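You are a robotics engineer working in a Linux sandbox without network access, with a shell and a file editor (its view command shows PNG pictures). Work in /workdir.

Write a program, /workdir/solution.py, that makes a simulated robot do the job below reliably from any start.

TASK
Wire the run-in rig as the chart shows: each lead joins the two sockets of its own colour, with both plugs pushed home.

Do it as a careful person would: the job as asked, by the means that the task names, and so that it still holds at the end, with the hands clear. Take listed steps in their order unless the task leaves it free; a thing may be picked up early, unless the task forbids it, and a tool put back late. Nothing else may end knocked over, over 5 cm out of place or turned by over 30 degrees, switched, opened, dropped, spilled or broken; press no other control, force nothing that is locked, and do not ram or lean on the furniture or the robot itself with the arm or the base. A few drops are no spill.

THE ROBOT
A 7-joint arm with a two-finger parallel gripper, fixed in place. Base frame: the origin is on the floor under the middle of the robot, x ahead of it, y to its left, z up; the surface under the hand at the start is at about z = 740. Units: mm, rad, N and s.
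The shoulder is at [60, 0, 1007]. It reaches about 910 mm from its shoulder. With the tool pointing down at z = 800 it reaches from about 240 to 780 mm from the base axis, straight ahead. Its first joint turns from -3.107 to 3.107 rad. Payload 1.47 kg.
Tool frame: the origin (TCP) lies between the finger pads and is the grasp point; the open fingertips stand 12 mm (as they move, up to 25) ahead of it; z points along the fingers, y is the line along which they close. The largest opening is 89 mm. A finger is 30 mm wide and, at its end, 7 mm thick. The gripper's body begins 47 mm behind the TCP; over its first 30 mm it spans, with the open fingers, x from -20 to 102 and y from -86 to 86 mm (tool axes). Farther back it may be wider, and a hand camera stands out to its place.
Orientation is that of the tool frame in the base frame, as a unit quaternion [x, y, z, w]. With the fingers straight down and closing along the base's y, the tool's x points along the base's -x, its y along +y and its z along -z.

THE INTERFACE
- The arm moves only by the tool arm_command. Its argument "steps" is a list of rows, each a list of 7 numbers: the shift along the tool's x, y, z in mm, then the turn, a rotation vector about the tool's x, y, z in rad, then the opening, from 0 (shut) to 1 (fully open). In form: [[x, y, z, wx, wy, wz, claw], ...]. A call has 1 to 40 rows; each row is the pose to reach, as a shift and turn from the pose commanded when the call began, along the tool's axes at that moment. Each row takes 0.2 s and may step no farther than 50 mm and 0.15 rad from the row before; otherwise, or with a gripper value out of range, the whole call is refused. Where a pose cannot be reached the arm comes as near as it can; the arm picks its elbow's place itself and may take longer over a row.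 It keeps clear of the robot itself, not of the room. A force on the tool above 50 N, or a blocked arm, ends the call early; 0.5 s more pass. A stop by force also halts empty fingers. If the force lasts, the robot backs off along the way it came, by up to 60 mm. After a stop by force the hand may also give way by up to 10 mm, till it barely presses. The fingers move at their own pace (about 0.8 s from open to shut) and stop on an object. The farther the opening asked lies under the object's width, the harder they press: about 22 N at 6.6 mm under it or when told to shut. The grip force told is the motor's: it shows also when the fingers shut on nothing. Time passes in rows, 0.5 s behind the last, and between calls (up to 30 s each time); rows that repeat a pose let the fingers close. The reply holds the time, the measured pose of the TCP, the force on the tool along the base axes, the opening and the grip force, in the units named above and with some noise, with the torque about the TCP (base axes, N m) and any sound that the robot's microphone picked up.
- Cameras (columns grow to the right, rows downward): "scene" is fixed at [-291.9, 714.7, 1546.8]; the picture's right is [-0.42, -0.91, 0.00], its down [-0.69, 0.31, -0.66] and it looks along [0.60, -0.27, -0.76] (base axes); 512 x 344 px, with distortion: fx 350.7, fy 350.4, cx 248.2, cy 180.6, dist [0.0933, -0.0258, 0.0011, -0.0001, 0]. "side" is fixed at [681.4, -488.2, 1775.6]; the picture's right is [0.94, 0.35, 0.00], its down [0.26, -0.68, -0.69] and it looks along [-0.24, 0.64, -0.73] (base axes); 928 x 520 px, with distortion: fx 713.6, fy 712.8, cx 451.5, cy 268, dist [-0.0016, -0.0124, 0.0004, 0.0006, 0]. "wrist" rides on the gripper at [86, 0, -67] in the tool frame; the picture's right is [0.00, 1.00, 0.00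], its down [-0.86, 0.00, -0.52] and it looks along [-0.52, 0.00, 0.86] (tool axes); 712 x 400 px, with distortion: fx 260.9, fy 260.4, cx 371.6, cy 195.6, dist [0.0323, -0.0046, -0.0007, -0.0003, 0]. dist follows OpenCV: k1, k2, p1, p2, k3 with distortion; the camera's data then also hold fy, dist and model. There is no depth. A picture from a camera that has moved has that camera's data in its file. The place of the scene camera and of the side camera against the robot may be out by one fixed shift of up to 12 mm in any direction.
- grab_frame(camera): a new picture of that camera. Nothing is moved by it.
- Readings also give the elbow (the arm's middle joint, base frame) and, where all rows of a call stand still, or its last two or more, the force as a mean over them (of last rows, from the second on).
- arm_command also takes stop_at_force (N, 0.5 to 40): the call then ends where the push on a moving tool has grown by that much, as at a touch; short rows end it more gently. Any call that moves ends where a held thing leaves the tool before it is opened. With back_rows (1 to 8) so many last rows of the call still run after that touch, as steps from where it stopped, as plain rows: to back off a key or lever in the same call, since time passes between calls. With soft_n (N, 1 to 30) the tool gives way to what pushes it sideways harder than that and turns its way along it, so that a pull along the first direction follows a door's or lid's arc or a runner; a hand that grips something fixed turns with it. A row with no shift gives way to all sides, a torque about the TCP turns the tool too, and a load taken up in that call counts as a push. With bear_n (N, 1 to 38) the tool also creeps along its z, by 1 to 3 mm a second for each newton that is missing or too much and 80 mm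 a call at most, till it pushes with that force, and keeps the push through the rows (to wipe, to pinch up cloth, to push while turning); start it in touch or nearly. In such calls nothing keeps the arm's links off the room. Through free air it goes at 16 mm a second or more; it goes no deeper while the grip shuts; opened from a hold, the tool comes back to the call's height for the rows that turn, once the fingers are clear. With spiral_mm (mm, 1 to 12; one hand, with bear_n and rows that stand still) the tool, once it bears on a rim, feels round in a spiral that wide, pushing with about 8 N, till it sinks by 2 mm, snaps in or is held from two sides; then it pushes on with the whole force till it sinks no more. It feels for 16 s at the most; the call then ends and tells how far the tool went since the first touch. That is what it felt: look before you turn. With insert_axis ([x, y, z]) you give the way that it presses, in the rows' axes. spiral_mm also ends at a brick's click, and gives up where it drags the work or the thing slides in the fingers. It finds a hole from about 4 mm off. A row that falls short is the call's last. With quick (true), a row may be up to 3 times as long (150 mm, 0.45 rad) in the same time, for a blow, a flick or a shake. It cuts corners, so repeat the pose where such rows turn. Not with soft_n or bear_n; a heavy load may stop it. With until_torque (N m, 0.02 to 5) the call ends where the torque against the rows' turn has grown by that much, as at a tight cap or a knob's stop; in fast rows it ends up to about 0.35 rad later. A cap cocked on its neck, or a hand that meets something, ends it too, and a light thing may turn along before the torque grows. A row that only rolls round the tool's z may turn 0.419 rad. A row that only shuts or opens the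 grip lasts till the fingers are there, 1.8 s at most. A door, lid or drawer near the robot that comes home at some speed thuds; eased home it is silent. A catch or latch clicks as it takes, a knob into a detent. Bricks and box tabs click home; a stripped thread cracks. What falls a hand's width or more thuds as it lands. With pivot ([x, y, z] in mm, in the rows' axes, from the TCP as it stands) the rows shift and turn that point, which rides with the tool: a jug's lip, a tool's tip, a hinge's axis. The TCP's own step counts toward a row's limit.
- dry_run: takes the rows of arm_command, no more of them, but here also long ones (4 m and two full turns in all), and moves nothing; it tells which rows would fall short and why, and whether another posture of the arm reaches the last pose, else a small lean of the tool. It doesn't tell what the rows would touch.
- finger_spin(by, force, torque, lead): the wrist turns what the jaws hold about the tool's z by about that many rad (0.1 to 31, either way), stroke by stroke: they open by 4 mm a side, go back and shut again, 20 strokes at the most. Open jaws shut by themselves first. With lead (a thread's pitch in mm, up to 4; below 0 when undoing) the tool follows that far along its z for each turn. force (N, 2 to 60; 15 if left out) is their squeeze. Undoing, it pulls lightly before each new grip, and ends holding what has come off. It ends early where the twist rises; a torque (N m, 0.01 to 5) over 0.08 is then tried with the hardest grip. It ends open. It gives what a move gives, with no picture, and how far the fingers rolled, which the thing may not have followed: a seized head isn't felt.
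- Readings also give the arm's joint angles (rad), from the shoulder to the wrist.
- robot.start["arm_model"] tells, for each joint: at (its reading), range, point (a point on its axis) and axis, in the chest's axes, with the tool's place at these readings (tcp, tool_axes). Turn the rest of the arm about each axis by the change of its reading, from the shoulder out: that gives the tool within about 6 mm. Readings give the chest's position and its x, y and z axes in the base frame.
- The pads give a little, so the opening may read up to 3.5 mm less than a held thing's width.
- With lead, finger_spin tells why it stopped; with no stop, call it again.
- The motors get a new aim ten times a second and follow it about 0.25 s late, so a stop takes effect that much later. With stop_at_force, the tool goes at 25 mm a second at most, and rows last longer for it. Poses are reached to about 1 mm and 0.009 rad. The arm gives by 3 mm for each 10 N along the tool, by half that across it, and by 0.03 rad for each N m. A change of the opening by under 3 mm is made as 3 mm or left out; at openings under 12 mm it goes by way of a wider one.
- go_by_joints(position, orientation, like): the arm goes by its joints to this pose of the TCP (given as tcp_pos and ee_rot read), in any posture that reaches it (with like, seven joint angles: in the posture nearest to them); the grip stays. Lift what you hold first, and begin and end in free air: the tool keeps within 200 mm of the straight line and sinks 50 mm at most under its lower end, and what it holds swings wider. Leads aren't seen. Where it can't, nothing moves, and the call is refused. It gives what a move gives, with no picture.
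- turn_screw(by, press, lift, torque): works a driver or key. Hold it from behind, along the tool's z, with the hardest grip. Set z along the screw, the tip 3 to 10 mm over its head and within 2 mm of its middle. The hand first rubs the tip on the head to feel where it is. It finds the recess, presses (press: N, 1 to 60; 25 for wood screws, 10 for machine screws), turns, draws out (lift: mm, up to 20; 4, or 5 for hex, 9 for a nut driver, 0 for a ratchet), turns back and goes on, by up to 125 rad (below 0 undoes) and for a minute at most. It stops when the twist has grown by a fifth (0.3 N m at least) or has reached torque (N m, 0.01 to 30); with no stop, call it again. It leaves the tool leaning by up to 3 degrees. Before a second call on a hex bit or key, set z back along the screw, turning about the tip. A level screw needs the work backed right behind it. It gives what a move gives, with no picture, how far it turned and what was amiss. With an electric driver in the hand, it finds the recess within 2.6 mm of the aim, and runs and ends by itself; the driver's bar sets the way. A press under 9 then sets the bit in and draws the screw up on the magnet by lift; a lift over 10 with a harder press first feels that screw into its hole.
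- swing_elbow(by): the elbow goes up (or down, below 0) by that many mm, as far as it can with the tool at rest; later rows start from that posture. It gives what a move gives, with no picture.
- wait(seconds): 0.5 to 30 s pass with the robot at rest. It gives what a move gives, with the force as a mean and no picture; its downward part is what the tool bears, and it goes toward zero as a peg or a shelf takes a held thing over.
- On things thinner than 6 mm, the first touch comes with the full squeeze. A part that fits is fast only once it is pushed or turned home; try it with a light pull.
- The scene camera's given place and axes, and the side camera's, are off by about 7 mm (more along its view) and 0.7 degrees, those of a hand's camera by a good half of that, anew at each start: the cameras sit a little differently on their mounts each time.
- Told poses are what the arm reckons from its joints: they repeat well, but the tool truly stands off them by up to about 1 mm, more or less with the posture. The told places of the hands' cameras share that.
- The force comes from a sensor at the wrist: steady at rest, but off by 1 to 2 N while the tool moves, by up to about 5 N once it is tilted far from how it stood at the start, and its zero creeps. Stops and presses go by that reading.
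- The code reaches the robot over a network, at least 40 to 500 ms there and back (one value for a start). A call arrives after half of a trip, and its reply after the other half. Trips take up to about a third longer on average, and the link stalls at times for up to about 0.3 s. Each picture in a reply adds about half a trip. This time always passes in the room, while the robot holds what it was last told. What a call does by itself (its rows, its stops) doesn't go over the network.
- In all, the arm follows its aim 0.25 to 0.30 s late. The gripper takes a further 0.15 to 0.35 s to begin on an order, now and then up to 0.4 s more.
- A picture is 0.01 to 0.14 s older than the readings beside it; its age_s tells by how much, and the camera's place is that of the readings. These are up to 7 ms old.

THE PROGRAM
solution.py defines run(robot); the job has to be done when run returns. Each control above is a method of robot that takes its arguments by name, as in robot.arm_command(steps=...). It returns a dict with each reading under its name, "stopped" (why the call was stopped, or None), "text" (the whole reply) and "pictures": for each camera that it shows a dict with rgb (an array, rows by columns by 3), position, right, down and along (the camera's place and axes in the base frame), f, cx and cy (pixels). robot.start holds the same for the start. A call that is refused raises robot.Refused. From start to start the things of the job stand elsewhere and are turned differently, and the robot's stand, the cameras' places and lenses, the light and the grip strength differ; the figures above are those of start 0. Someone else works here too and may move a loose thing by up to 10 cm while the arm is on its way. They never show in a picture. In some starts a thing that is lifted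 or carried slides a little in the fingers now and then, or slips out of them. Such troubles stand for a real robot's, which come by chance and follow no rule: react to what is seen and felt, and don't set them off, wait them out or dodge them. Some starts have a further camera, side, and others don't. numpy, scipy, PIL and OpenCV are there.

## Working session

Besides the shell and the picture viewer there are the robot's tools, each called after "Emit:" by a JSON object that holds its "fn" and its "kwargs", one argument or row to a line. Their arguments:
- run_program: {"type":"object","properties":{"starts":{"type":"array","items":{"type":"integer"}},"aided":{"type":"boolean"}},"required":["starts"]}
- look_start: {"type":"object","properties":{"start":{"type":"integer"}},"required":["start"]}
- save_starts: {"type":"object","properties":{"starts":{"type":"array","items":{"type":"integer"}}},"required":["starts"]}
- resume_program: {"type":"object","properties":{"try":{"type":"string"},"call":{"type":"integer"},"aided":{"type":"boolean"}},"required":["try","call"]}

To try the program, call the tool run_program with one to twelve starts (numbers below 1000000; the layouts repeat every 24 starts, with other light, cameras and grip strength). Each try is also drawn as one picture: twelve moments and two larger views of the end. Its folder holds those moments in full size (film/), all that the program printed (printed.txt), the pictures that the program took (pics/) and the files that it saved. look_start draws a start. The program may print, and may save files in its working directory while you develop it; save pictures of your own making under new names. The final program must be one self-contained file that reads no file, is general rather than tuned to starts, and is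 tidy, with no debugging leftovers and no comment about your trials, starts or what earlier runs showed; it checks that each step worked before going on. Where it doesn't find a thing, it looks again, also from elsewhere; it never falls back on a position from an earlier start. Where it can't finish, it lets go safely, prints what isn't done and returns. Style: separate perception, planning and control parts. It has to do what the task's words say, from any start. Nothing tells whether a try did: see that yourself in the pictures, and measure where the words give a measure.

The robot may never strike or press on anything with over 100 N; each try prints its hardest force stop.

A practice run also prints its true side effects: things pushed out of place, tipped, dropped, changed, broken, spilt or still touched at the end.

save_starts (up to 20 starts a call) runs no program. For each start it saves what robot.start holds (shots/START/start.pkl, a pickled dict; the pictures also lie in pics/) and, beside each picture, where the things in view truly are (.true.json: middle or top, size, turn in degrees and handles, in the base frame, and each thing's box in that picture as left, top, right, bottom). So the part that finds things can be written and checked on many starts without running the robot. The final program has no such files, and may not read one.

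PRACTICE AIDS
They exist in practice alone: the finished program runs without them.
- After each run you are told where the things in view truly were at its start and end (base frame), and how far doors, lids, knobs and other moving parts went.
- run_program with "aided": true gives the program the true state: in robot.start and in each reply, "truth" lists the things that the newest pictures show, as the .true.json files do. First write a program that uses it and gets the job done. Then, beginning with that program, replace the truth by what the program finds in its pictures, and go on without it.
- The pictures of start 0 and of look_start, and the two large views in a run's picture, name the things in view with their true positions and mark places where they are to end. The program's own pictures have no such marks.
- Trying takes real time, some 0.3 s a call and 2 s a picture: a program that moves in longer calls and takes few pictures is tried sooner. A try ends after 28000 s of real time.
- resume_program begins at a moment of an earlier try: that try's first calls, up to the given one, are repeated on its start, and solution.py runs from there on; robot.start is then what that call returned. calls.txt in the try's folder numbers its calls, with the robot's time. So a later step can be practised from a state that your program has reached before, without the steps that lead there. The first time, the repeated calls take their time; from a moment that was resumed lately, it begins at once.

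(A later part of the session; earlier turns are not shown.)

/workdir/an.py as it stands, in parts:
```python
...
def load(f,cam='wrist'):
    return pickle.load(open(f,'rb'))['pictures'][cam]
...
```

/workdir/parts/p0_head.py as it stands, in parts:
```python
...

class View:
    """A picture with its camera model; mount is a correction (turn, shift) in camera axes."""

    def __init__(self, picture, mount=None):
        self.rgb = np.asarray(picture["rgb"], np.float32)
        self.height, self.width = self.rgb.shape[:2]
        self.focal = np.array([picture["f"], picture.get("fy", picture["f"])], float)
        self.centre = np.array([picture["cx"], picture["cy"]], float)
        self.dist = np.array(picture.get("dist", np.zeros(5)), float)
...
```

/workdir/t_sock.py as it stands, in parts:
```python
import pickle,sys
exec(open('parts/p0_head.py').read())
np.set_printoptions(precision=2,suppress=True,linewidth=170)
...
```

View /workdir/tmp/m.png

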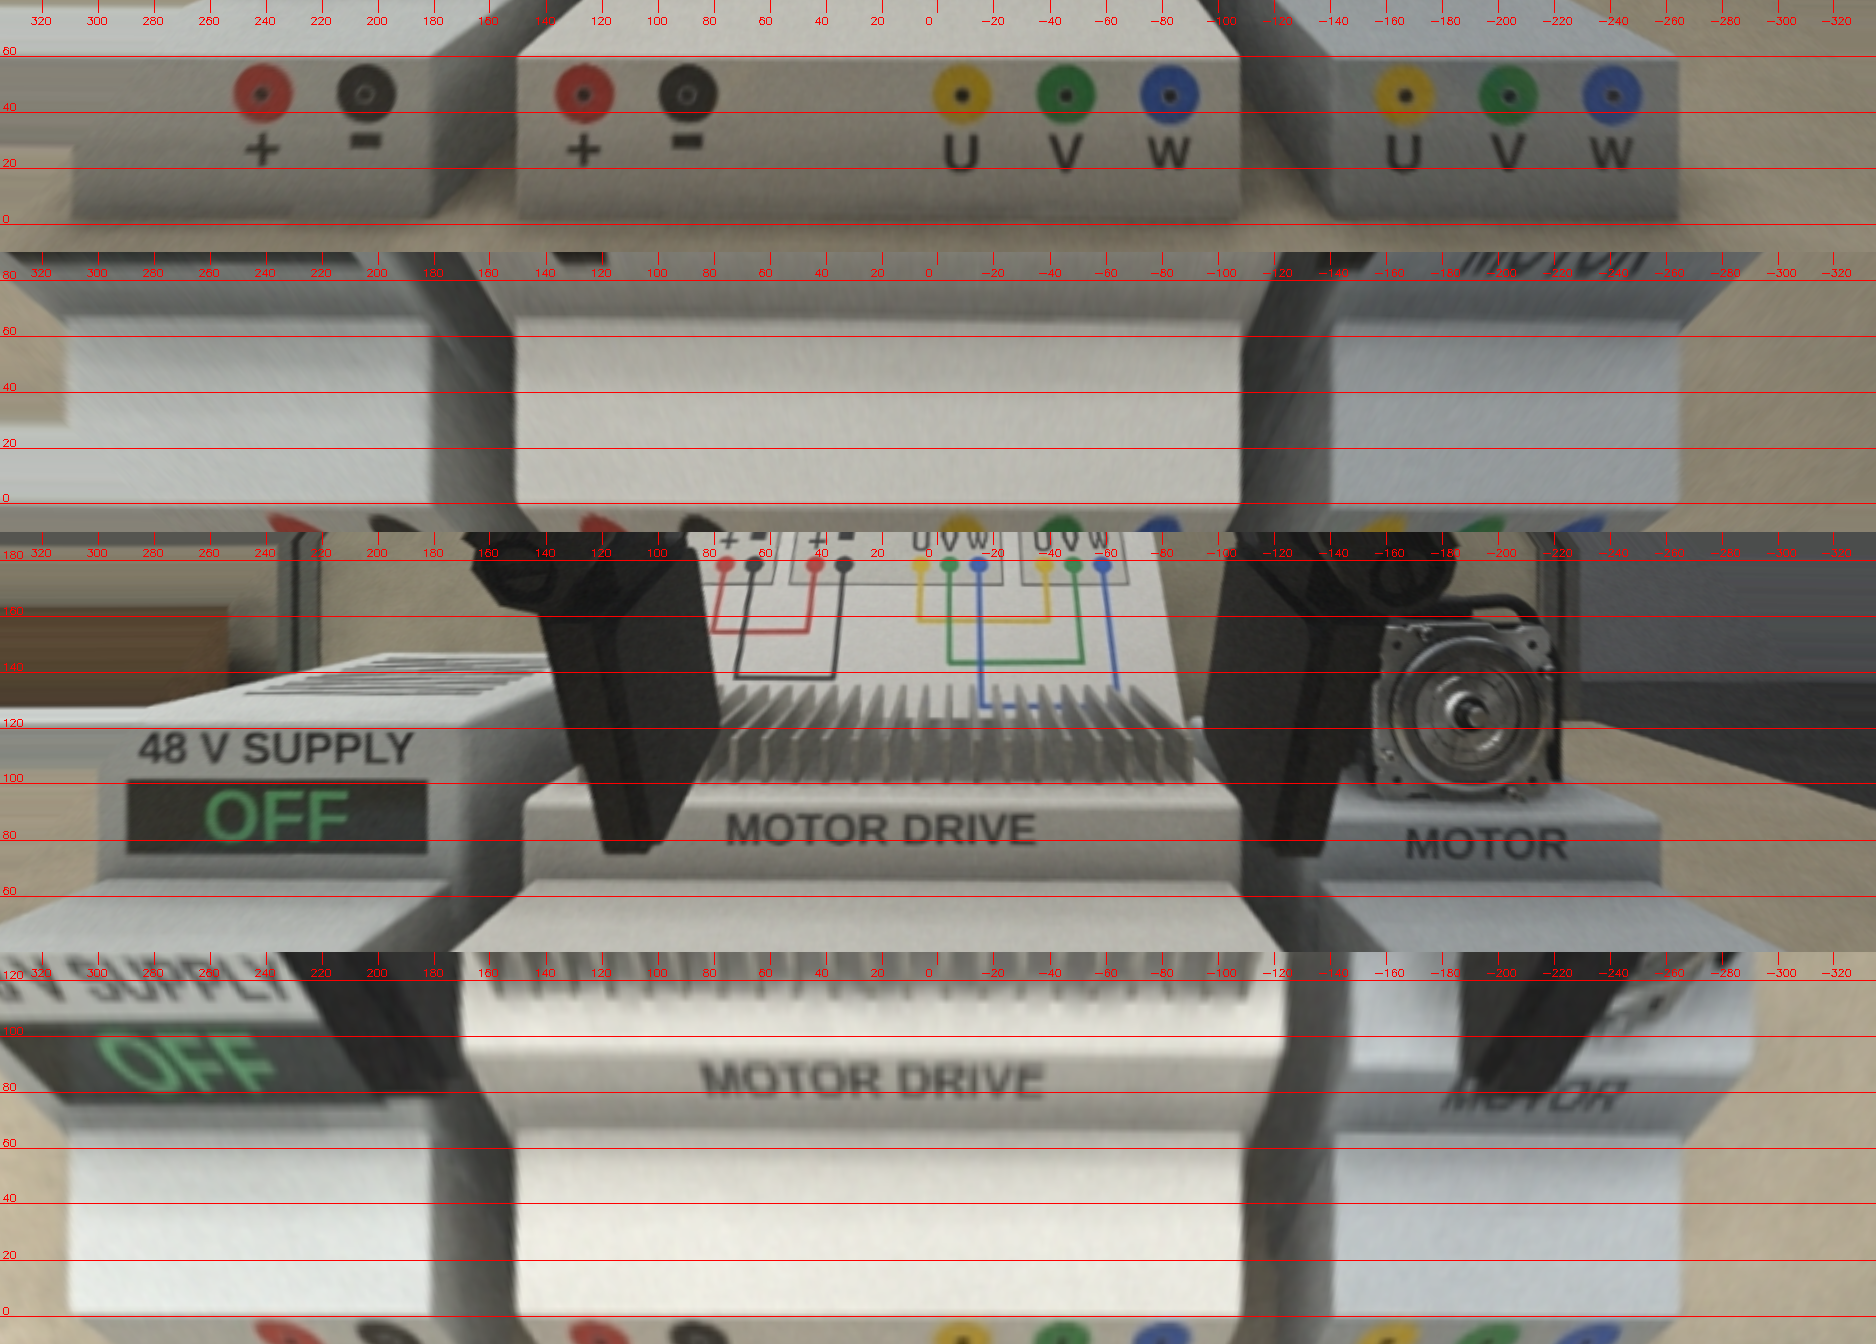

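```bash
cd /workdir; python3 - <<'E'
s=open('parts/p0_head.py').read()
i=s.index('class View')
view=s[i:]
head='''"""Wires the run-in rig: every lead is plugged into the two sockets of its own colour.

Perception  finds the socket row, calibrates the hand camera on it and fits a plug model to pictures.
Planning    chooses the next plug, its socket, a free grip and a posture of the arm.
Control     picks, carries, lines up, pushes home and checks each plug.
Units are mm, rad and N; places are in the base frame unless a name says otherwise.
"""
import itertools

import cv2
import numpy as np
from scipy import ndimage
from scipy.optimize import least_squares
from scipy.spatial.transform import Rotation

UP = np.array([0.0, 0.0, 1.0])
COLOURS = ("red", "black", "yellow", "green", "blue")
NOMINAL_BENCH_Z = 740.0

# The rig in its own frame: x into the socket face, y to the left, z up from the bench.
SOCKETS = (("red", 241), ("black", 204), ("red", 126), ("black", 89), ("yellow", -9),
           ("green", -46), ("blue", -83), ("yellow", -167), ("green", -204), ("blue", -241))
SOCKET_HEIGHT = 46.2
DISC_RADIUS = 10.5
RIG_BOXES = (((0, 72), (-266, 312), (0, 60)),
             ((69, 240), (-270, 314), (0, 128)),
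             ((85, 240), (-262, -145), (0, 182)),
             ((220, 450), (-240, 240), (0, 270)))

# A plug in its own frame: x along the pin, from the middle of its length.
PIN_TIP, BODY_FRONT, BODY_REAR, BOOT_END = 30.0, 12.0, -18.0, -30.0
BODY_HALF, PIN_RADIUS, CORD_RADIUS = 6.5, 2.0, 2.2
CORD_LENGTH = 290.0


# ======================================================================== geometry

def unit(v):
    return np.asarray(v, float) / np.linalg.norm(v)


def turn(rotvec):
    return Rotation.from_rotvec(rotvec).as_matrix()


def rotvec_of(matrix):
    return Rotation.from_matrix(matrix).as_rotvec()


def level(heading):
    return np.array([np.cos(heading), np.sin(heading), 0.0])


def heading_of(v):
    return float(np.arctan2(v[1], v[0]))


def wrap(angle):
    return (angle + np.pi) % (2 * np.pi) - np.pi


def corners(box):
    return np.array(list(itertools.product(*box)), float)


def box_distance(points, box):
    """Distance of points from an axis-parallel box; negative inside it."""
    low, high = np.array(box, float).T
    excess = np.maximum(low - points, points - high)
    return np.linalg.norm(np.maximum(excess, 0), axis=-1) + np.minimum(excess.max(-1), 0)


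class Pose:
    """A frame: its origin p and its axes as the columns of R."""

    def __init__(self, p, R):
        self.p, self.R = np.array(p, float), np.array(R, float)

    @classmethod
    def lying(cls, p, heading):
        return cls(p, turn(heading * UP))

    @property
    def heading(self):
        return heading_of(self.R[:, 0])

    def __mul__(self, other):
        return Pose(self.p + self.R @ other.p, self.R @ other.R)

    def inverse(self):
        return Pose(-self.R.T @ self.p, self.R.T)

    def to_base(self, points):
        return np.asarray(points, float) @ self.R.T + self.p

    def to_local(self, points):
        return (np.asarray(points, float) - self.p) @ self.R

    def shifted(self, shift):
        return Pose(self.p + shift, self.R)

    def at_height(self, z):
        return Pose([self.p[0], self.p[1], z], self.R)

    def nudged(self, step):
        """Moved by a shift and a rotation vector in its own axes."""
        return self * Pose(step[:3], turn(step[3:6]))

    def toward(self, other, share):
        return Pose(self.p + share * (other.p - self.p), self.R @ turn(share * rotvec_of(self.R.T @ other.R)))


def tool_pose(p, heading, lean=0.0, roll=0.0):
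    """The hand pointing down with its camera looking along heading; lean tips the fingers that way."""
    forward = level(heading)
    axes = np.column_stack([-forward, np.cross(UP, forward), -UP])
    return Pose(p, axes @ turn([0, -lean, 0]) @ turn([roll, 0, 0]))


def finger_reach(opening):
    """How far the fingertips stand ahead of the TCP."""
    return float(np.interp(opening, [0, 26, 44, 66, 89], [25.6, 25.4, 23.8, 19.5, 12.0]))


def hand_boxes(opening):
    """Boxes in the tool frame that enclose the hand, the two fingertips first."""
    half, tip = opening / 2, finger_reach(opening)
    steps = ((15.3, 7.5, 0, 21), (16, 12.5, 21, 39), (18, 22, 39, 50), (20, 36, 50, 75))
    fingers = [((-x, x), tuple(sorted((side * half, side * (half + y)))), (tip - far, tip - near))
               for x, y, near, far in steps for side in (-1, 1)]
    return fingers + [((-20, 34), (-58, 58), (-77, -50)), ((-65, 45), (-62, 62), (-220, -77)),
                      ((66, 102), (-18, 18), (-95, -47))]


'''
open('parts/p0_head.py','w').write(head)
E
cat > parts/p1_see.py <<'E'
# ======================================================================== perception

def read(image, pixels):
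    """Bilinear values of an image at an array of pixel positions."""
    u = np.clip(pixels[..., 0], 0, image.shape[1] - 1.001)
    v = np.clip(pixels[..., 1], 0, image.shape[0] - 1.001)
    i, j = v.astype(int), u.astype(int)
    a, b = v - i, u - j
    if image.ndim == 3:
        a, b = a[..., None], b[..., None]
    upper = image[i, j] * (1 - b) + image[i, j + 1] * b
    lower = image[i + 1, j] * (1 - b) + image[i + 1, j + 1] * b
    return upper * (1 - a) + lower * a


def ramp(value, zero, one):
    return np.clip((value - zero) / (one - zero), 0, 1)


class View:
    """A picture of the hand camera, with the tool's pose and opening when it was taken."""

    def __init__(self, picture, tool, opening, mount):
        self.rgb = np.asarray(picture["rgb"], np.float32)
        self.shape = self.rgb.shape[:2]
        self.focal = np.array([picture["f"], picture.get("fy", picture["f"])], float)
        self.centre = np.array([picture["cx"], picture["cy"]], float)
        self.dist = np.array(picture.get("dist", np.zeros(5)), float)
        axes = np.array([picture["right"], picture["down"], picture["along"]], float).T
        self.told = Pose(picture["position"], Rotation.from_matrix(axes).as_matrix())
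        self.tool, self.opening = tool, opening
        self.set_mount(mount)

    def set_mount(self, mount):
        """Corrects the told place of the camera by a shift and turn in its own axes."""
        self.camera = self.told.nudged(mount)

    def project(self, points):
        local = self.camera.to_local(points)
        flat = np.clip(local[..., :2] / np.maximum(local[..., 2:], 1e-3), -2.2, 2.2)
        x, y = flat[..., 0], flat[..., 1]
        k1, k2, p1, p2, k3 = self.dist
        r2 = np.minimum(x * x + y * y, 4.0)
        gain = 1 + r2 * (k1 + r2 * (k2 + r2 * k3))
        u = x * gain + 2 * p1 * x * y + p2 * (r2 + 2 * x * x)
        v = y * gain + p1 * (r2 + 2 * y * y) + 2 * p2 * x * y
        return np.stack([u, v], -1) * self.focal + self.centre

    def on_plane(self, pixels, point, normal=UP):
        pixels = np.asarray(pixels, float)
        matrix = np.array([[self.focal[0], 0, self.centre[0]], [0, self.focal[1], self.centre[1]], [0, 0, 1]])
        flat = cv2.undistortPoints(pixels.reshape(-1, 1, 2), matrix, self.dist)[:, 0]
        rays = np.c_[flat, np.ones(len(flat))] @ self.camera.R.T
        reach = (np.asarray(point) - self.camera.p) @ normal / (rays @ normal + 1e-12)
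        reach = np.where(reach > 0, np.minimum(reach, 1e4), 1e4)
        return (self.camera.p + rays * reach[:, None]).reshape(pixels.shape[:-1] + (3,))

    def pixel_size(self, points):
        return self.camera.to_local(points)[..., 2] / self.focal[0]

    def shows(self, points, margin=0.0):
        pixels = self.project(points)
        limit = np.array(self.shape[::-1]) - 1 - margin
        return np.all((pixels >= margin) & (pixels <= limit), -1) & (self.pixel_size(points) > 0)

    def sample(self, points, image=None):
        return read(self.rgb if image is None else image, self.project(points))

    def cover(self, frame, boxes):
        """Mask of the pixels covered by boxes given in a frame."""
        mask = np.zeros(self.shape, np.uint8)
        for box in boxes:
            ends = corners(box)
            points = frame.to_base(np.concatenate([np.linspace(a, b, 9) for a, b in itertools.combinations(ends, 2)]))
            points = points[self.pixel_size(points) > 0.02]
            if len(points) > 2:
                hull = cv2.convexHull(np.round(self.project(points) * 8).astype(np.int32))
                cv2.fillConvexPoly(mask, hull, 1, shift=3)
        return mask > 0

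    def segment(self, bench_colour):
        """Per pixel: how much it looks like each lead colour, and whether the hand hides it."""
        r, g, b = np.moveaxis((cv2.GaussianBlur(self.rgb, (0, 0), 0.5) + 4) / (bench_colour + 4), -1, 0)
        maps = {"red": ramp((r - g - np.maximum(g - b, 0)) / r, 0.10, 0.42),
                "green": ramp((g - r - np.maximum(b - g, 0)) / g, 0.10, 0.40),
                "blue": ramp((b - np.maximum(r, g)) / b, 0.17, 0.40),
                "yellow": ramp((np.minimum(r, g) - b) / g, 0.12, 0.42)}
        coloured = ramp(np.max(list(maps.values()), 0), 0.1, 0.5)
        maps["black"] = ramp(1.5 * r - 0.5 * b, 0.60, 0.40) * (1 - coloured)
        self.maps = maps
        self.hidden = self.cover(self.tool, hand_boxes(self.opening)[:-1])


def bench_colour_in(view, rig=None):
    """The bench's colour in this light: in front of the rig or, lacking that, the commonest warm tone."""
    if rig is None:
        pixels = view.rgb[::3, ::3].reshape(-1, 3) + 1
        warmth = np.log(pixels[:, 0] / pixels[:, 2])
        warm = pixels[(warmth > 0.12) & (warmth < 0.6) & (pixels[:, 1] > 0.5 * np.percentile(pixels[:, 1], 95))]
        return np.median(warm if len(warm) > 200 else pixels, 0)
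    ahead, left = np.meshgrid(np.arange(-200, -40, 5.0), np.arange(-300, 300, 5.0))
    points = rig.frame.to_base(np.stack([ahead, left, 0 * ahead], -1).reshape(-1, 3))
    return np.median(view.sample(points[view.shows(points)]), 0)


class Rig:
    """The rig's frame and the centres of its socket holes."""

    def __init__(self, holes):
        self.holes = np.array(holes, float)
        offsets = np.array([offset for _, offset in SOCKETS], float)
        left, middle = np.polyfit(offsets, self.holes, 1)
        self.frame = Pose.lying(middle - SOCKET_HEIGHT * UP, heading_of(left) - np.pi / 2)
        self.heading, self.bench_z = self.frame.heading, self.frame.p[2]
        self.inward, self.left = self.frame.R[:, 0], self.frame.R[:, 1]

    def sockets_of(self, colour):
        return [k for k, (name, _) in enumerate(SOCKETS) if name == colour]

    def seat(self, socket):
        """The pose of a plug that is pushed home in a socket."""
        return Pose(self.holes[socket] - BODY_FRONT * self.inward, self.frame.R)

    def clearance(self, points):
        local = self.frame.to_local(points)
        return np.min([box_distance(local, box) for box in RIG_BOXES], 0)


def round_spots(view):
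    """Colour and place, at socket height, of every small round patch of colour."""
    spots = []
    for colour in COLOURS:
        mask = ndimage.binary_fill_holes(view.maps[colour] > 0.5).astype(np.uint8)
        count, labels, stats, middles = cv2.connectedComponentsWithStats(mask)
        for k in range(1, count):
            area = stats[k, cv2.CC_STAT_AREA]
            if not 10 < area < 1500:
                continue
            rows, columns = np.nonzero(labels == k)
            ellipse = 4 * np.pi * np.sqrt(max(np.linalg.det(np.cov(columns, rows)), 1e-3))
            place = view.on_plane(middles[k], (NOMINAL_BENCH_Z + SOCKET_HEIGHT) * UP)
            if area > 0.85 * ellipse and area * view.pixel_size(place) ** 2 < 700:
                spots.append((colour, place))
    return spots


def find_rig(view):
    """Matches the row of sockets to the round patches in a picture; None if it is not there."""
    spots = round_spots(view)
    if len(spots) < 4:
        return None
    places = np.array([place for _, place in spots])
    offsets = np.array([offset for _, offset in SOCKETS], float)
    alike = np.array([[colour == name for name, _ in SOCKETS] for colour, _ in spots])
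    best, best_score = None, 3.2
    for (i, a), (j, b) in itertools.combinations(zip(*np.nonzero(alike)), 2):
        if i == j or abs(offsets[a] - offsets[b]) < 70:
            continue
        left = (places[i] - places[j]) / (offsets[a] - offsets[b])
        holes = places[i] + np.outer(offsets - offsets[a], left)
        if abs(np.linalg.norm(left) - 1) > 0.08 or np.cross(left, UP) @ (holes[4] - view.camera.p) < 20:
            continue
        misses = np.where(alike, np.linalg.norm(places[:, None] - holes, axis=-1), np.inf).min(0)
        score = np.sum(ramp(misses, 12, 4))
        if score > best_score:
            best, best_score = holes, score
    return None if best is None else Rig(best)


def find_disc(view, colour, guess, rig, search):
    """The centre of a socket's disc near a guess, in the plane of the face; None if it is not seen whole."""
    grid = np.arange(-search - 16, search + 16.1, 0.5)
    across, up = np.meshgrid(grid, grid)
    patch = view.sample(guess + across[..., None] * rig.left + up[..., None] * UP, view.maps[colour])
    radius = np.hypot(*np.meshgrid(np.arange(-16, 16.1, 0.5), np.arange(-16, 16.1, 0.5)))
    inner, outer = (radius > 4) & (radius < 9.5), (radius > 11.5) & (radius < 15)
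    match = cv2.matchTemplate(patch.astype(np.float32), (inner / inner.sum() - outer / outer.sum()).astype(np.float32),
                              cv2.TM_CCORR)
    _, contrast, _, (column, row) = cv2.minMaxLoc(match)
    centre = guess + (column * 0.5 - search) * rig.left + (row * 0.5 - search) * UP
    if contrast < 0.35 or not view.shows(centre, 14 / view.pixel_size(centre)):
        return None
    angles = np.linspace(0, 2 * np.pi, 48, endpoint=False)
    spokes = np.outer(np.cos(angles), rig.left) + np.outer(np.sin(angles), UP)
    circle = np.c_[np.cos(angles), np.sin(angles), np.ones_like(angles)]
    radii = np.arange(7, 14.1, 0.25)
    for _ in range(3):
        profile = view.sample(centre + spokes[:, None] * radii[:, None])
        disc, face = np.median(profile[:, :4], (0, 1)), np.median(profile[:, -4:], (0, 1))
        share = (profile - face) @ (disc - face) / max(np.sum((disc - face) ** 2), 1.0)
        edge = radii[0] - 0.125 + 0.25 * np.clip(share, 0, 1).sum(1)
        fit = least_squares(lambda x: circle @ x - edge, [0, 0, DISC_RADIUS], loss="cauchy", f_scale=0.3)
        centre = centre + fit.x[0] * rig.left + fit.x[1] * UP
    whole = np.mean(np.abs(fit.fun) < 0.7) > 0.85 and abs(fit.x[2] - DISC_RADIUS) < 1.0
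    return centre if whole else None


def find_hole(view, guess, rig):
    """The centre of a socket's hole, as the point about which the middle of its disc is symmetric."""
    grid = np.arange(-4.5, 4.6, 0.5)
    across, up = (a.ravel() for a in np.meshgrid(grid, grid))
    offsets = (np.outer(across, rig.left) + np.outer(up, UP))[np.hypot(across, up) < 4.6]

    def asymmetry(shift):
        centre = guess + shift[0] * rig.left + shift[1] * UP
        patch = view.sample(centre + offsets)
        return (patch - patch[::-1]).ravel() / (2 * np.sqrt(patch.size * patch.var(0).mean()) + 1e-6)

    starts = itertools.product(np.arange(-2.5, 2.6, 0.5), repeat=2)
    fit = least_squares(asymmetry, min(starts, key=lambda shift: np.sum(asymmetry(shift) ** 2)), max_nfev=15)
    if np.linalg.norm(fit.fun) > 0.45 or np.abs(fit.x).max() > 3:
        return None
    return guess + fit.x[0] * rig.left + fit.x[1] * UP


def calibrate(views, rig, mount, search):
    """Adjusts the camera's mount and the sockets' places to the discs in several views.

    Returns the rig, the mount, the number of discs used in each view and the remaining error in pixels.
    """
    seen = []
    for n, view in enumerate(views):
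        view.set_mount(mount)
        for k, (colour, _) in enumerate(SOCKETS):
            centre = find_disc(view, colour, rig.holes[k], rig, search) if view.shows(rig.holes[k]) else None
            if centre is not None:
                seen.append((n, k, view.project(centre)))
    counts = [sum(n == m for m, _, _ in seen) for n in range(len(views))]
    if len(seen) < 4:
        return rig, mount, counts, np.inf
    layout = np.array([[0, offset, SOCKET_HEIGHT] for _, offset in SOCKETS], float)
    which, sockets, pixels = (np.array(column) for column in zip(*seen))

    def holes_for(x):
        return Pose.lying(x[6:9], x[9]).to_base(layout + x[10:].reshape(-1, 3))

    def errors(x):
        for view in views:
            view.set_mount(x[:6])
        shown = np.array([view.project(holes_for(x)) for view in views])
        return np.r_[(shown[which, sockets] - pixels).ravel() / 0.3, x[:3] / 6, x[3:6] / 0.01,
                     (x[8] - NOMINAL_BENCH_Z) / 2, x[10:] / 0.4]

    start = np.r_[mount, rig.frame.p, rig.heading, np.zeros(layout.size)]
    scale = np.r_[np.ones(3), np.full(3, 0.004), np.ones(3), 0.004, np.ones(layout.size)]
    x = least_squares(errors, start, loss="soft_l1", f_scale=1.5, x_scale=scale).x
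    error = 0.3 * np.median(np.abs(errors(x)[:pixels.size]))
    return Rig(holes_for(x)), x[:6], counts, error


def plug_parts():
    """Points whose hulls are a plug's body, its boot with the first bit of cord, and its pin."""
    def ring(x, radius):
        angles = np.linspace(0, 2 * np.pi, 12, endpoint=False)
        return np.c_[np.full(12, x), radius * np.cos(angles), radius * np.sin(angles)]

    def block(inset):
        x, y, z = inset
        return corners(((BODY_REAR + x, BODY_FRONT - x), (y - BODY_HALF, BODY_HALF - y), (z - BODY_HALF, BODY_HALF - z)))

    body = np.concatenate([block(0.6 * (1 - np.eye(3)[k])) for k in range(3)])
    boot = np.concatenate([ring(BODY_REAR, 4.7), ring(BOOT_END, 3.1)])
    pin = np.concatenate([ring(BODY_FRONT, PIN_RADIUS), ring(PIN_TIP - 0.8, PIN_RADIUS), ring(PIN_TIP, 1.3)])
    cord = np.concatenate([ring(BOOT_END, CORD_RADIUS), ring(BOOT_END - 12, CORD_RADIUS)])
    return body, boot, cord, pin


PLUG_PARTS = plug_parts()


def outline_distances(view, pose, pixels):
    """Signed pixel distances from the outline of a plug's coloured part and of its pin."""
    distances = []
    for part in PLUG_PARTS:
        points = view.project(pose.to_base(part))
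        hull = points[cv2.convexHull(points.astype(np.float32), returnPoints=False)[:, 0]]
        sides = np.roll(hull, -1, 0) - hull
        normals = np.c_[sides[:, 1], -sides[:, 0]] / (np.linalg.norm(sides, axis=1, keepdims=True) + 1e-9)
        distances.append((pixels @ normals.T - np.sum(normals * hull, 1)).max(-1))
    return np.min(distances[:3], 0), distances[3]


def pixels_around(view, pose, margin):
    """The grid of pixels that holds a plug's outline and a margin; it may reach out of the picture."""
    points = view.project(pose.to_base(np.concatenate(PLUG_PARTS)))
    low, high = np.floor(points.min(0) - margin).astype(int), np.ceil(points.max(0) + margin).astype(int)
    return np.stack(np.meshgrid(np.arange(low[0], high[0] + 1), np.arange(low[1], high[1] + 1)), -1)


def evidence_at(view, colour, pixels, ignore):
    """At whole pixels: the share of the lead's colour, the share of brass, and how far the pixel counts."""
    rows, columns = np.clip(pixels[..., 1], 0, view.shape[0] - 1), np.clip(pixels[..., 0], 0, view.shape[1] - 1)
    others = [view.maps[name][rows, columns] for name in COLOURS if name not in (colour, "black", "yellow")]
    weight = (1 - ramp(np.max(others, 0), 0.2, 0.6)) * ~ignore[rows, columns]
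    weight = weight * (rows == pixels[..., 1]) * (columns == pixels[..., 0])
    return view.maps[colour][rows, columns], view.maps["yellow"][rows, columns], weight


def behind_boot(view, pose, pixels):
    """Whether pixels lie farther back than the first bit of cord, where its course is unknown."""
    end, middle = view.project(pose.to_base([[BOOT_END - 5, 0, 0], [0, 0, 0]]))
    return (pixels - end) @ (middle - end) < 0


def fit_plug(sights, colour, pose, spread, rounds=3):
    """Fits a plug's outline to (view, ignored pixels) pairs; spread is the doubt in its six freedoms.

    Returns the pose and a score from 0 to 1.
    """
    spread = np.asarray(spread, float)
    scale = np.array([1, 1, 1, 0.05, 0.03, 0.03, 0.3])
    x = np.zeros(7)
    for blur in np.linspace(1.4, 0.6, rounds):
        samples = []
        for view, ignore in sights:
            now = pose.nudged(x)
            pixels = pixels_around(view, now, 5).reshape(-1, 2)
            body, pin = outline_distances(view, now, pixels)
            own, brass, weight = evidence_at(view, colour, pixels, ignore)
            keep = (np.abs(np.minimum(body, pin)) < 3.5 * blur + 1) & (weight > 0) & ~behind_boot(view, now, pixels)
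            if colour != "yellow":
                near_pin = pin < 3.5 * blur + 1
                own, weight = np.maximum(own, brass * near_pin), weight * np.where(near_pin, 1, 1 - brass)
            samples.append((view, pixels[keep], own[keep], weight[keep]))

        def errors(x):
            terms = []
            for view, pixels, own, weight in samples:
                distance = np.minimum(*outline_distances(view, pose.nudged(x), pixels)) - x[6]
                terms.append((0.5 - 0.5 * np.tanh(distance / (1.4 * blur)) - own) * weight)
            return np.concatenate(terms + [0.6 * x[:6] / spread, [0.6 * x[6] / 0.4]])

        x = least_squares(errors, x, x_scale=scale, max_nfev=8, xtol=1e-3, ftol=1e-3).x
    pose = pose.nudged(x)
    return pose, min(plug_score(view, colour, pose, ignore) for view, ignore in sights)


def plug_score(view, colour, pose, ignore):
    """How well a plug at this pose explains the picture: filled outline, free rim and a brass pin."""
    pixels = pixels_around(view, pose, 6).reshape(-1, 2)
    body, pin = outline_distances(view, pose, pixels)
    own, brass, weight = evidence_at(view, colour, pixels, ignore)
    weight = weight * ~behind_boot(view, pose, pixels)
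    inside, rim = body < -0.7, (np.minimum(body, pin) > 1.2) & (np.minimum(body, pin) < 4)
    on_pin = (pin < -0.3) & (body > 1.0)
    if weight[inside].sum() < 0.45 * max(inside.sum(), 10):
        return 0.0

    def mean(values, where, otherwise):
        total = weight[where].sum()
        return (values[where] @ weight[where] + 2 * otherwise) / (total + 2)

    return float(max(mean(own, inside, 0) - mean(own, rim, 0.3), 0) * (0.6 + 0.4 * ramp(mean(brass, on_pin, 0.3), 0, 0.5)))


def match_plug(view, colour, poses, ignore, reach):
    """Of several trial poses, the one and the pixel shift (up to reach) that suit the picture best."""
    best = (-np.inf, None, None)
    for pose in poses:
        pixels = pixels_around(view, pose, 4)
        body, pin = outline_distances(view, pose, pixels)
        outside = np.minimum(body, pin)
        rim = (outside > 0.7) & (outside < 3.5) & ~behind_boot(view, pose, pixels)
        on_pin = (pin < 0) & (body > 0)
        low, high = pixels[0, 0] - reach, pixels[-1, -1] + reach
        area = np.stack(np.meshgrid(np.arange(low[0], high[0] + 1), np.arange(low[1], high[1] + 1)), -1)
        own, brass, weight = evidence_at(view, colour, area, ignore)
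        terms = (((own - 0.5) * weight, (body < 0) * 1.0 - rim), ((brass - 0.4) * weight, 2.0 * on_pin))
        match = sum(cv2.matchTemplate(image.astype(np.float32), mask.astype(np.float32), cv2.TM_CCORR)
                    for image, mask in terms) / np.sum((body < 0) | rim)
        _, score, _, corner = cv2.minMaxLoc(match)
        if score > best[0]:
            best = (score, pose, np.array(corner) - reach)
    return best[1], best[2]


class Plug:
    """A loose plug as last seen."""

    def __init__(self, colour, pose, score, view, ignore):
        self.colour, self.pose, self.score, self.view, self.ignore = colour, pose, score, view, ignore
        self.pixel_size = float(np.linalg.norm(pose.p - view.camera.p) / view.focal[0])


LYING_SPREAD = (10, 10, 0.7, 0.08, 0.03, 0.5)


def beyond_bench_work(view, rig, seated):
    """Mask of the pixels where no loose plug can show: the hand, the rig and the plugs in their sockets."""
    mask = view.hidden | view.cover(rig.frame, [((x[0] + 1.5, x[1]), y, z) for x, y, z in RIG_BOXES])
    for socket in seated:
        mask |= view.cover(rig.seat(socket), [((BOOT_END, BODY_FRONT), (-9, 9), (-9, 9))])
    return mask


def find_plugs(view, rig, colours, ignore):
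    """The loose plugs of these colours that a view shows."""
    plugs, plane = [], (rig.bench_z + BODY_HALF) * UP
    for colour in colours:
        thickness = cv2.distanceTransform(((view.maps[colour] > 0.5) & ~ignore).astype(np.uint8), cv2.DIST_L2, 5)
        rows, columns = np.nonzero((thickness > 1.9) & (thickness >= ndimage.maximum_filter(thickness, 9)))
        if not len(rows):
            continue
        places = view.on_plane(np.c_[columns, rows], plane)
        local = rig.frame.to_local(places)
        size = view.pixel_size(places)
        half_width = (thickness[rows, columns] - 0.5) * size
        likely = ((half_width > 3.8) & (half_width < 16) & (size < 2.2) & (rig.clearance(places) > 0)
                  & (local[:, 0] > -340) & (local[:, 0] < 160) & (np.abs(local[:, 1]) < 720))
        tried = []
        for k in sorted(np.nonzero(likely)[0], key=lambda k: abs(half_width[k] - 7)):
            if len(tried) >= 8 or any(np.linalg.norm(places[k] - other) < 20 for other in tried):
                continue
            tried.append(places[k])
            trials = [Pose.lying(places[k] + 3 * level(h), h) for h in np.radians(np.arange(0, 360, 12))]
            pose, shift = match_plug(view, colour, trials, ignore, int(16 / size[k]) + 1)
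            pose = Pose(view.on_plane(view.project(pose.p) + shift, plane), pose.R)
            pose, score = fit_plug([(view, ignore)], colour, pose, LYING_SPREAD)
            twin = any(p.colour == colour and np.linalg.norm(p.pose.p - pose.p) < 12 for p in plugs)
            if score > 0.55 and not twin:
                plugs.append(Plug(colour, pose, score, view, ignore))
    return plugs


E
cat > t_see.py <<'E'
import pickle,sys,time,json,glob
exec(open('parts/p0_head.py').read()+open('parts/p1_see.py').read())
np.set_printoptions(precision=2,suppress=True,linewidth=170)
def mk(pic,r,mount=np.zeros(6)): return View(pic,Pose(r['tcp_pos'],Rotation.from_quat(r['ee_rot']).as_matrix()),r['opening'],mount)
if __name__=='__main__':
  for s in range(12):
    d=pickle.load(open(f'shots/{s}/start.pkl','rb')); v=mk(d['pictures']['wrist'],d); bc=bench_colour_in(v); v.segment(bc)
    rig=find_rig(v)
    print(s,bc,len(round_spots(v)),None if rig is None else (rig.frame.p,round(np.degrees(rig.heading),1),bench_colour_in(v,rig)))
  for s in (0,4,7):
    D=[pickle.load(open(f'runs/004_start{s}/v{i:02d}.pkl','rb')) for i in range(14)]
    V=[mk(d['pic'],d['move']) for d in D]; bc=bench_colour_in(V[0])
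    for v in V: v.segment(bc)
    rig0=find_rig(V[0])
    for use in (range(14),[0,4,6,9],[0,1,6,8],[0,6,8,9],[0,4,6,8,9]):
        t=time.time(); rig,mount=rig0,np.zeros(6)
        for n in range(1,len(use)+1 if len(use)<14 else 3):
            rig,mount,c,e=calibrate([V[i] for i in (use[:n] if len(use)<14 else use)],rig,mount,12)
        print(s,use,mount[:3],np.degrees(mount[3:]),rig.frame.p,round(np.degrees(rig.heading),2),c,round(e,2),round(time.time()-t,1))
        if len(use)==14: R,M=rig,mount
    pickle.dump((R.holes,M),open(f'tmp/cal{s}.pkl','wb'))
    for i,(v,d) in enumerate(zip(V,D)):
        v.set_mount(M); t=time.time()
        P=find_plugs(v,R,COLOURS,beyond_bench_work(v,R,[])); out=[]
        T=[t for t in D[0]['truth']+D[1]['truth']+D[2]['truth']+d['truth'] if 'plug' in t['name']]
        for p in P:
            c=[t for t in T if t['name'].startswith(p.colour)]
            b=min(c,key=lambda t:np.linalg.norm(t['centre']-p.pose.p)) if c else dict(centre=[0,0,0],yaw=0)
            out.append('%s %.1f %.0f %.2f'%(p.colour[:3],np.linalg.norm((b['centre']-p.pose.p)[:2]),np.degrees(wrap(p.pose.heading-np.radians(b['yaw']+90))),p.score))
        vis=len({tuple(t['centre']) for t in T if v.shows(np.array(t['centre']),10)})
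        print('  ',i,len(P),'of',vis,'%.1fs'%(time.time()-t),' | '.join(out))
E
python3 t_see.py
```

```text
0 [210. 196. 160.] 16 (array([427.82, 448.75, 740.  ]), np.float64(45.2), array([215.71, 201.41, 163.41]))
1 [205. 185. 146.] 31 (array([450.77, 484.93, 740.  ]), np.float64(45.8), array([228.7 , 205.81, 159.63]))
2 [182. 163. 137.] 21 (array([529.6 , 272.74, 740.  ]), np.float64(44.6), array([188.19, 168.9 , 140.21]))
3 [199. 187. 157.] 37 (array([423.01, 448.7 , 740.  ]), np.float64(44.8), array([197.29, 184.98, 155.03]))
4 [198. 188. 166.] 22 (array([561.6 , 304.93, 740.  ]), np.float64(45.3), array([199.26, 189.24, 167.48]))
5 [189. 169. 133.] 16 (array([540.84, 418.23, 740.  ]), np.float64(45.2), array([183.58, 163.24, 126.51]))
6 [208. 185. 153.] 14 (array([527.1 , 425.02, 740.  ]), np.float64(45.0), array([211.98, 188.22, 154.35]))
7 [177. 168. 145.] 19 (array([567.87, 304.39, 740.  ]), np.float64(45.7), array([180.02, 169.83, 146.8 ]))
8 [185. 172. 144.] 18 (array([493.6, 437.4, 740. ]), np.float64(45.5), array([185.43, 172.11, 144.  ]))
9 [194. 170. 138.] 17 (array([428.1 , 445.27, 740.  ]), np.float64(44.7), array([198.86, 173.93, 139.63]))
10 [169. 155. 127.] 27 (array([495.05, 380.68, 740.  ]), np.float64(44.5), array([166.72, 152.58, 124.35]))
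11 [201. 182. 151.] 22 (array([493.79, 309.37, 740.  ]), np.float64(44.7), array([201.5 , 181.99, 150.35]))
0 range(0, 14) [  3.44   0.65 -10.64] [ 0.23 -0.62 -0.15] [424.3  452.64 740.3 ] 45.05 [10, 6, 8, 5, 2, 5, 10, 6, 9, 6, 5, 5, 8, 9] 0.1 2.9
0 [0, 4, 6, 9] [  2.11  -0.35 -10.84] [ 0.15 -0.53 -0.22] [424.74 451.98 739.78] 45.12 [10, 2, 10, 6] 0.04 1.0
0 [0, 1, 6, 8] [  4.01   0.43 -10.71] [ 0.14 -0.58 -0.16] [423.99 453.47 740.26] 45.04 [10, 6, 10, 9] 0.04 1.0
0 [0, 6, 8, 9] [  3.09   0.59 -10.04] [ 0.1  -0.57 -0.21] [425.04 453.33 740.27] 45.1 [10, 10, 9, 6] 0.05 0.9
0 [0, 4, 6, 8, 9] [  3.19   0.34 -10.26] [ 0.12 -0.57 -0.23] [424.72 453.11 740.23] 45.13 [10, 2, 10, 9, 6] 0.06 1.4
   0 10 of 10 3.8s red 1.3 1 0.65 | red 0.7 1 0.80 | bla 1.3 1 0.64 | bla 1.8 1 0.75 | yel 2.1 0 0.89 | yel 1.6 1 0.86 | gre 1.8 0 0.75 | gre 1.1 -0 0.77 | blu 1.2 -1 0.77 | blu 0.9 -2 0.83
   1 8 of 8 3.0s red 1.3 0 0.78 | red 0.8 0 0.98 | bla 2.0 0 0.96 | bla 1.8 1 0.98 | yel 1.2 0 0.98 | yel 1.4 -0 0.98 | gre 1.3 0 0.96 | gre 1.2 1 0.96
   2 7 of 7 2.5s bla 1.7 0 0.96 | bla 1.4 -1 0.96 | yel 1.5 1 0.99 | yel 1.2 2 0.98 | gre 1.6 1 0.98 | gre 1.1 -0 0.97 | blu 0.9 0 0.97
   3 7 of 7 3.2s red 1.5 -0 0.98 | bla 1.4 -1 0.92 | bla 1.3 2 0.95 | yel 11.3 180 0.83 | yel 9.6 -179 0.83 | gre 1.7 0 0.97 | gre 1.4 1 0.97
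   4 9 of 8 2.7s red 1.1 0 0.98 | bla 1.6 0 0.98 | bla 2.0 0 0.94 | yel 1.1 0 0.99 | yel 8.5 179 0.86 | gre 1.9 -1 0.79 | gre 1.1 -2 0.96 | blu 1.5 -5 0.97 | blu 2.9 78 0.60
   5 7 of 7 2.0s red 1.5 0 0.98 | bla 1.7 1 0.95 | bla 1.6 1 0.96 | yel 1.6 1 0.99 | yel 9.2 -177 0.83 | gre 1.8 1 0.98 | gre 1.6 0 0.98
   6 7 of 7 2.4s red 1.4 0 0.91 | bla 1.1 2 0.97 | bla 1.6 5 0.96 | yel 11.7 180 0.84 | yel 9.7 -180 0.83 | gre 1.5 0 0.97 | gre 1.4 1 0.97
   7 7 of 7 4.2s red 1.4 -0 0.96 | bla 1.3 -1 0.92 | bla 366.9 -52 0.70 | yel 1.2 -0 0.99 | yel 1.3 1 0.98 | gre 1.5 0 0.97 | gre 1.2 -0 0.97
   8 8 of 8 2.4s bla 1.3 -0 0.97 | bla 1.2 4 0.95 | yel 11.4 180 0.85 | yel 9.9 -179 0.83 | gre 1.3 0 0.95 | gre 0.9 -0 0.95 | blu 1.0 -2 0.84 | blu 0.9 -4 0.82
   9 9 of 8 3.4s red 1.4 1 0.72 | red 1.2 2 0.81 | bla 1.2 -1 0.92 | bla 1.3 -0 0.96 | bla 447.9 -158 0.71 | yel 11.5 180 0.84 | yel 1.2 1 0.98 | gre 1.0 0 0.98 | gre 0.9 0 0.98
   10 8 of 7 3.2s red 0.7 0 0.93 | red 0.4 -1 0.98 | bla 1.8 0 0.93 | bla 121.3 -141 0.55 | bla 2.6 -0 0.90 | yel 10.7 -179 0.85 | yel 9.0 180 0.82 | gre 1.1 1 0.96
   11 5 of 5 2.9s yel 7.9 -168 0.83 | yel 1.3 1 0.99 | gre 1.2 0 0.98 | gre 1.8 1 0.98 | blu 1.2 1 0.98
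   12 8 of 8 2.3s red 1.4 0 0.83 | bla 1.8 1 0.98 | bla 1.4 3 0.96 | yel 12.9 180 0.87 | yel 1.3 1 0.98 | gre 1.5 0 0.89 | gre 1.0 0 0.96 | blu 0.5 1 0.98
   13 8 of 8 2.2s red 1.5 0 0.80 | bla 2.0 1 0.97 | bla 1.6 3 0.97 | yel 1.5 0 0.98 | yel 1.6 1 0.98 | gre 1.6 0 0.89 | gre 1.2 0 0.97 | blu 0.6 1 0.98
4 range(0, 14) [ 4.62  2.81 -4.81] [ 0.02 -0.04  0.35] [566.26 310.22 739.72] 45.11 [9, 6, 6, 7, 6, 9, 10, 8, 8, 7, 5, 3, 8, 8] 0.13 3.4
4 [0, 4, 6, 9] [ 4.84  2.42 -4.83] [-0.12 -0.02  0.27] [566.34 310.67 739.79] 45.19 [9, 6, 10, 7] 0.07 1.0
4 [0, 1, 6, 8] [ 4.21  2.67 -4.75] [-0.1  -0.01  0.28] [566.6  310.3  739.99] 45.15 [9, 6, 10, 8] 0.1 1.0
4 [0, 6, 8, 9] [ 4.71  2.16 -4.89] [-0.11 -0.03  0.33] [566.15 310.39 739.59] 45.11 [9, 10, 8, 7] 0.11 1.0
4 [0, 4, 6, 8, 9] [ 4.74  2.2  -4.92] [-0.1  -0.02  0.33] [566.02 310.41 739.62] 45.1 [9, 6, 10, 8, 7] 0.1 1.3
   0 10 of 10 1.5s red 2.1 -1 0.88 | red 1.4 3 0.86 | bla 1.3 0 0.78 | bla 2.3 1 0.86 | yel 1.9 0 0.98 | yel 15.1 178 0.84 | gre 1.5 -1 0.91 | gre 1.4 -2 0.76 | blu 1.7 0 0.66 | blu 0.9 -0 0.74
   1 7 of 7 2.2s red 2.0 -0 0.97 | red 1.6 4 0.98 | bla 1.6 -0 0.95 | bla 2.2 1 0.96 | yel 11.2 179 0.84 | yel 1.4 -0 0.99 | gre 1.5 0 0.98
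   2 7 of 7 1.5s bla 1.1 -1 0.92 | yel 14.1 179 0.83 | yel 0.9 1 0.99 | gre 1.1 0 0.99 | gre 0.6 -1 0.99 | blu 0.9 -0 0.71 | blu 0.7 1 0.98
   3 5 of 5 2.1s bla 1.4 -0 0.95 | yel 10.4 -179 0.84 | yel 11.0 179 0.81 | gre 1.4 -1 0.99 | gre 1.6 -0 0.97
   4 7 of 8 2.6s bla 1.1 -0 0.96 | bla 2.4 0 0.82 | bla 248.8 -92 0.70 | yel 1.3 -1 0.99 | gre 2.2 0 0.97 | gre 1.3 0 0.97 | blu 1.2 0 0.90
   5 6 of 6 2.7s bla 1.8 -1 0.91 | yel 10.8 -180 0.87 | yel 12.5 -180 0.81 | gre 1.3 -0 0.99 | gre 1.4 -1 0.99 | blu 1.0 1 0.78
   6 5 of 5 1.4s bla 1.5 0 0.92 | yel 12.7 180 0.79 | yel 10.4 -179 0.87 | gre 1.2 0 0.97 | blu 1.3 1 0.81
   7 7 of 8 2.6s red 1.8 -1 0.81 | bla 1.7 -0 0.83 | bla 1.2 0 0.96 | yel 1.1 0 0.99 | gre 1.5 1 0.94 | gre 0.6 1 0.92 | blu 1.2 0 0.80
   8 7 of 7 1.7s bla 1.6 0 0.91 | yel 1.2 0 0.99 | yel 11.6 178 0.86 | gre 1.7 1 0.98 | gre 1.0 1 0.88 | blu 2.4 -2 0.78 | blu 0.2 -0 0.75
   9 8 of 7 3.6s red 2.1 -1 0.75 | red 2.2 -3 0.71 | bla 1.8 0 0.84 | bla 423.5 134 0.74 | bla 2.7 -1 0.74 | yel 11.8 -179 0.86 | yel 12.4 180 0.79 | gre 1.4 1 0.98
   10 5 of 6 2.4s red 0.8 -1 0.95 | red 1.9 2 0.96 | bla 2.0 0 0.94 | bla 2.0 0 0.93 | yel 0.9 -0 0.98
   11 6 of 6 3.4s yel 19.7 179 0.75 | yel 1.2 1 0.99 | gre 0.8 0 0.98 | gre 0.8 -0 0.91 | blu 0.7 0 0.83 | blu 0.3 2 0.97
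   12 10 of 8 3.8s red 1.9 -1 0.97 | bla 1.6 0 0.84 | bla 130.0 155 0.55 | bla 204.3 135 0.57 | bla 1.9 0 0.92 | yel 12.8 179 0.82 | yel 1.1 0 0.99 | gre 1.3 -1 0.99 | gre 0.7 -4 0.96 | blu 0.3 2 0.63
   13 9 of 8 3.5s red 1.9 -1 0.97 | bla 1.6 1 0.88 | bla 170.2 154 0.59 | bla 1.9 -0 0.95 | yel 16.9 -179 0.81 | yel 12.0 179 0.83 | gre 1.6 -1 0.99 | gre 1.0 -3 0.97 | blu 0.6 2 0.67
7 range(0, 14) [ 0.38 -2.71 -4.37] [0.11 0.26 0.25] [565.94 310.99 739.92] 45.04 [10, 6, 6, 7, 6, 9, 10, 8, 8, 8, 5, 3, 8, 8] 0.13 3.7
7 [0, 4, 6, 9] [ 0.36 -3.26 -4.  ] [0.07 0.29 0.16] [565.64 311.16 739.54] 45.13 [10, 6, 10, 8] 0.11 1.4
7 [0, 1, 6, 8] [-0.87 -2.37 -3.76] [0.08 0.27 0.21] [567.16 310.72 740.03] 45.09 [10, 6, 10, 8] 0.06 1.5
7 [0, 6, 8, 9] [ 0.43 -3.16 -4.88] [0.18 0.31 0.13] [564.92 310.59 739.79] 45.16 [10, 10, 8, 8] 0.05 1.4
7 [0, 4, 6, 8, 9] [ 0.14 -2.92 -4.31] [0.1  0.28 0.17] [565.79 310.91 739.87] 45.1 [10, 6, 10, 8, 8] 0.13 1.7
   0 10 of 10 1.9s red 0.5 -0 0.98 | red 1.1 -0 0.96 | bla 1.4 0 0.75 | bla 0.8 -0 0.92 | yel 0.9 -0 0.98 | yel 1.7 -0 0.98 | gre 1.4 -0 0.87 | gre 1.3 -1 0.91 | blu 0.8 -2 0.80 | blu 0.7 -3 0.84
   1 7 of 7 2.5s red 0.8 -0 0.99 | bla 0.4 0 0.99 | bla 0.9 -1 0.94 | yel 0.6 -1 0.99 | yel 1.1 -0 0.99 | gre 0.9 0 0.98 | gre 0.5 -0 0.98
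   2 8 of 8 2.8s bla 0.8 1 0.97 | bla 1.6 -1 0.80 | yel 1.6 0 0.99 | yel 1.0 -1 0.99 | gre 1.6 0 0.98 | gre 1.2 -1 0.98 | blu 0.7 -1 0.99 | blu 0.5 -2 0.99
   3 7 of 7 3.2s bla 0.6 0 0.95 | bla 2.6 2 0.64 | yel 11.5 180 0.85 | yel 1.0 -0 0.99 | gre 1.4 -0 0.98 | gre 1.2 1 0.97 | blu 1.3 -4 0.99
   4 8 of 8 3.7s bla 0.3 0 0.89 | bla 0.6 -2 0.96 | yel 0.6 -1 0.99 | yel 1.3 -1 0.99 | gre 1.4 -2 0.82 | gre 0.8 -2 0.98 | blu 0.7 2 0.98 | blu 1.4 6 0.83
   5 7 of 7 3.6s bla 3.4 -2 0.68 | bla 1.2 0 0.97 | yel 1.5 0 0.99 | yel 1.1 -1 0.99 | gre 1.4 -0 0.99 | gre 1.4 -0 0.98 | blu 1.2 -2 0.98
   6 6 of 6 2.7s bla 2.3 1 0.78 | yel 11.9 180 0.87 | yel 9.7 179 0.87 | gre 1.4 -0 0.98 | gre 1.3 1 0.98 | blu 1.7 -4 0.99
   7 9 of 8 1.7s red 1.1 -0 0.83 | bla 0.3 0 0.99 | bla 1.5 1 0.83 | yel 1.2 -0 0.99 | yel 0.8 -0 0.99 | gre 1.3 -0 0.98 | gre 1.2 -0 0.98 | blu 0.7 -6 0.98 | blu 0.8 -4 0.99
   8 8 of 8 2.6s bla 0.5 0 0.97 | bla 1.5 1 0.69 | yel 10.8 179 0.86 | yel 0.9 -0 0.99 | gre 1.6 -0 0.98 | gre 1.1 -1 0.98 | blu 1.1 -6 0.98 | blu 0.9 -8 0.80
   9 8 of 7 2.7s red 1.3 -1 0.97 | bla 568.2 123 0.75 | bla 2.2 0 0.79 | bla 0.8 1 0.96 | yel 1.5 -0 0.99 | yel 1.3 0 0.99 | gre 1.5 -0 0.99 | gre 1.5 0 0.99
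   10 6 of 6 4.0s red 0.9 -1 0.99 | bla 0.4 -0 0.92 | bla 1.4 -3 0.89 | yel 0.8 -1 0.99 | yel 1.3 0 0.98 | gre 1.5 1 0.98
   11 6 of 6 4.0s bla 4.6 4 0.60 | yel 1.7 -0 0.99 | gre 1.4 -1 0.98 | gre 1.8 -0 0.98 | blu 1.3 -1 0.99 | blu 1.4 -1 0.99
   12 9 of 8 2.3s red 1.7 0 0.83 | bla 1.2 0 0.99 | bla 1.4 1 0.95 | yel 1.3 -0 0.99 | yel 1.1 0 0.99 | gre 1.2 -0 0.98 | gre 1.2 0 0.98 | blu 1.1 -3 0.99 | blu 1.1 -4 0.99
   13 8 of 8 3.2s bla 0.9 0 0.99 | bla 1.4 1 0.91 | yel 12.9 178 0.87 | yel 0.7 -0 0.99 | gre 0.9 -0 0.98 | gre 0.7 0 0.98 | blu 0.8 -2 0.99 | blu 0.3 -4 0.99
```

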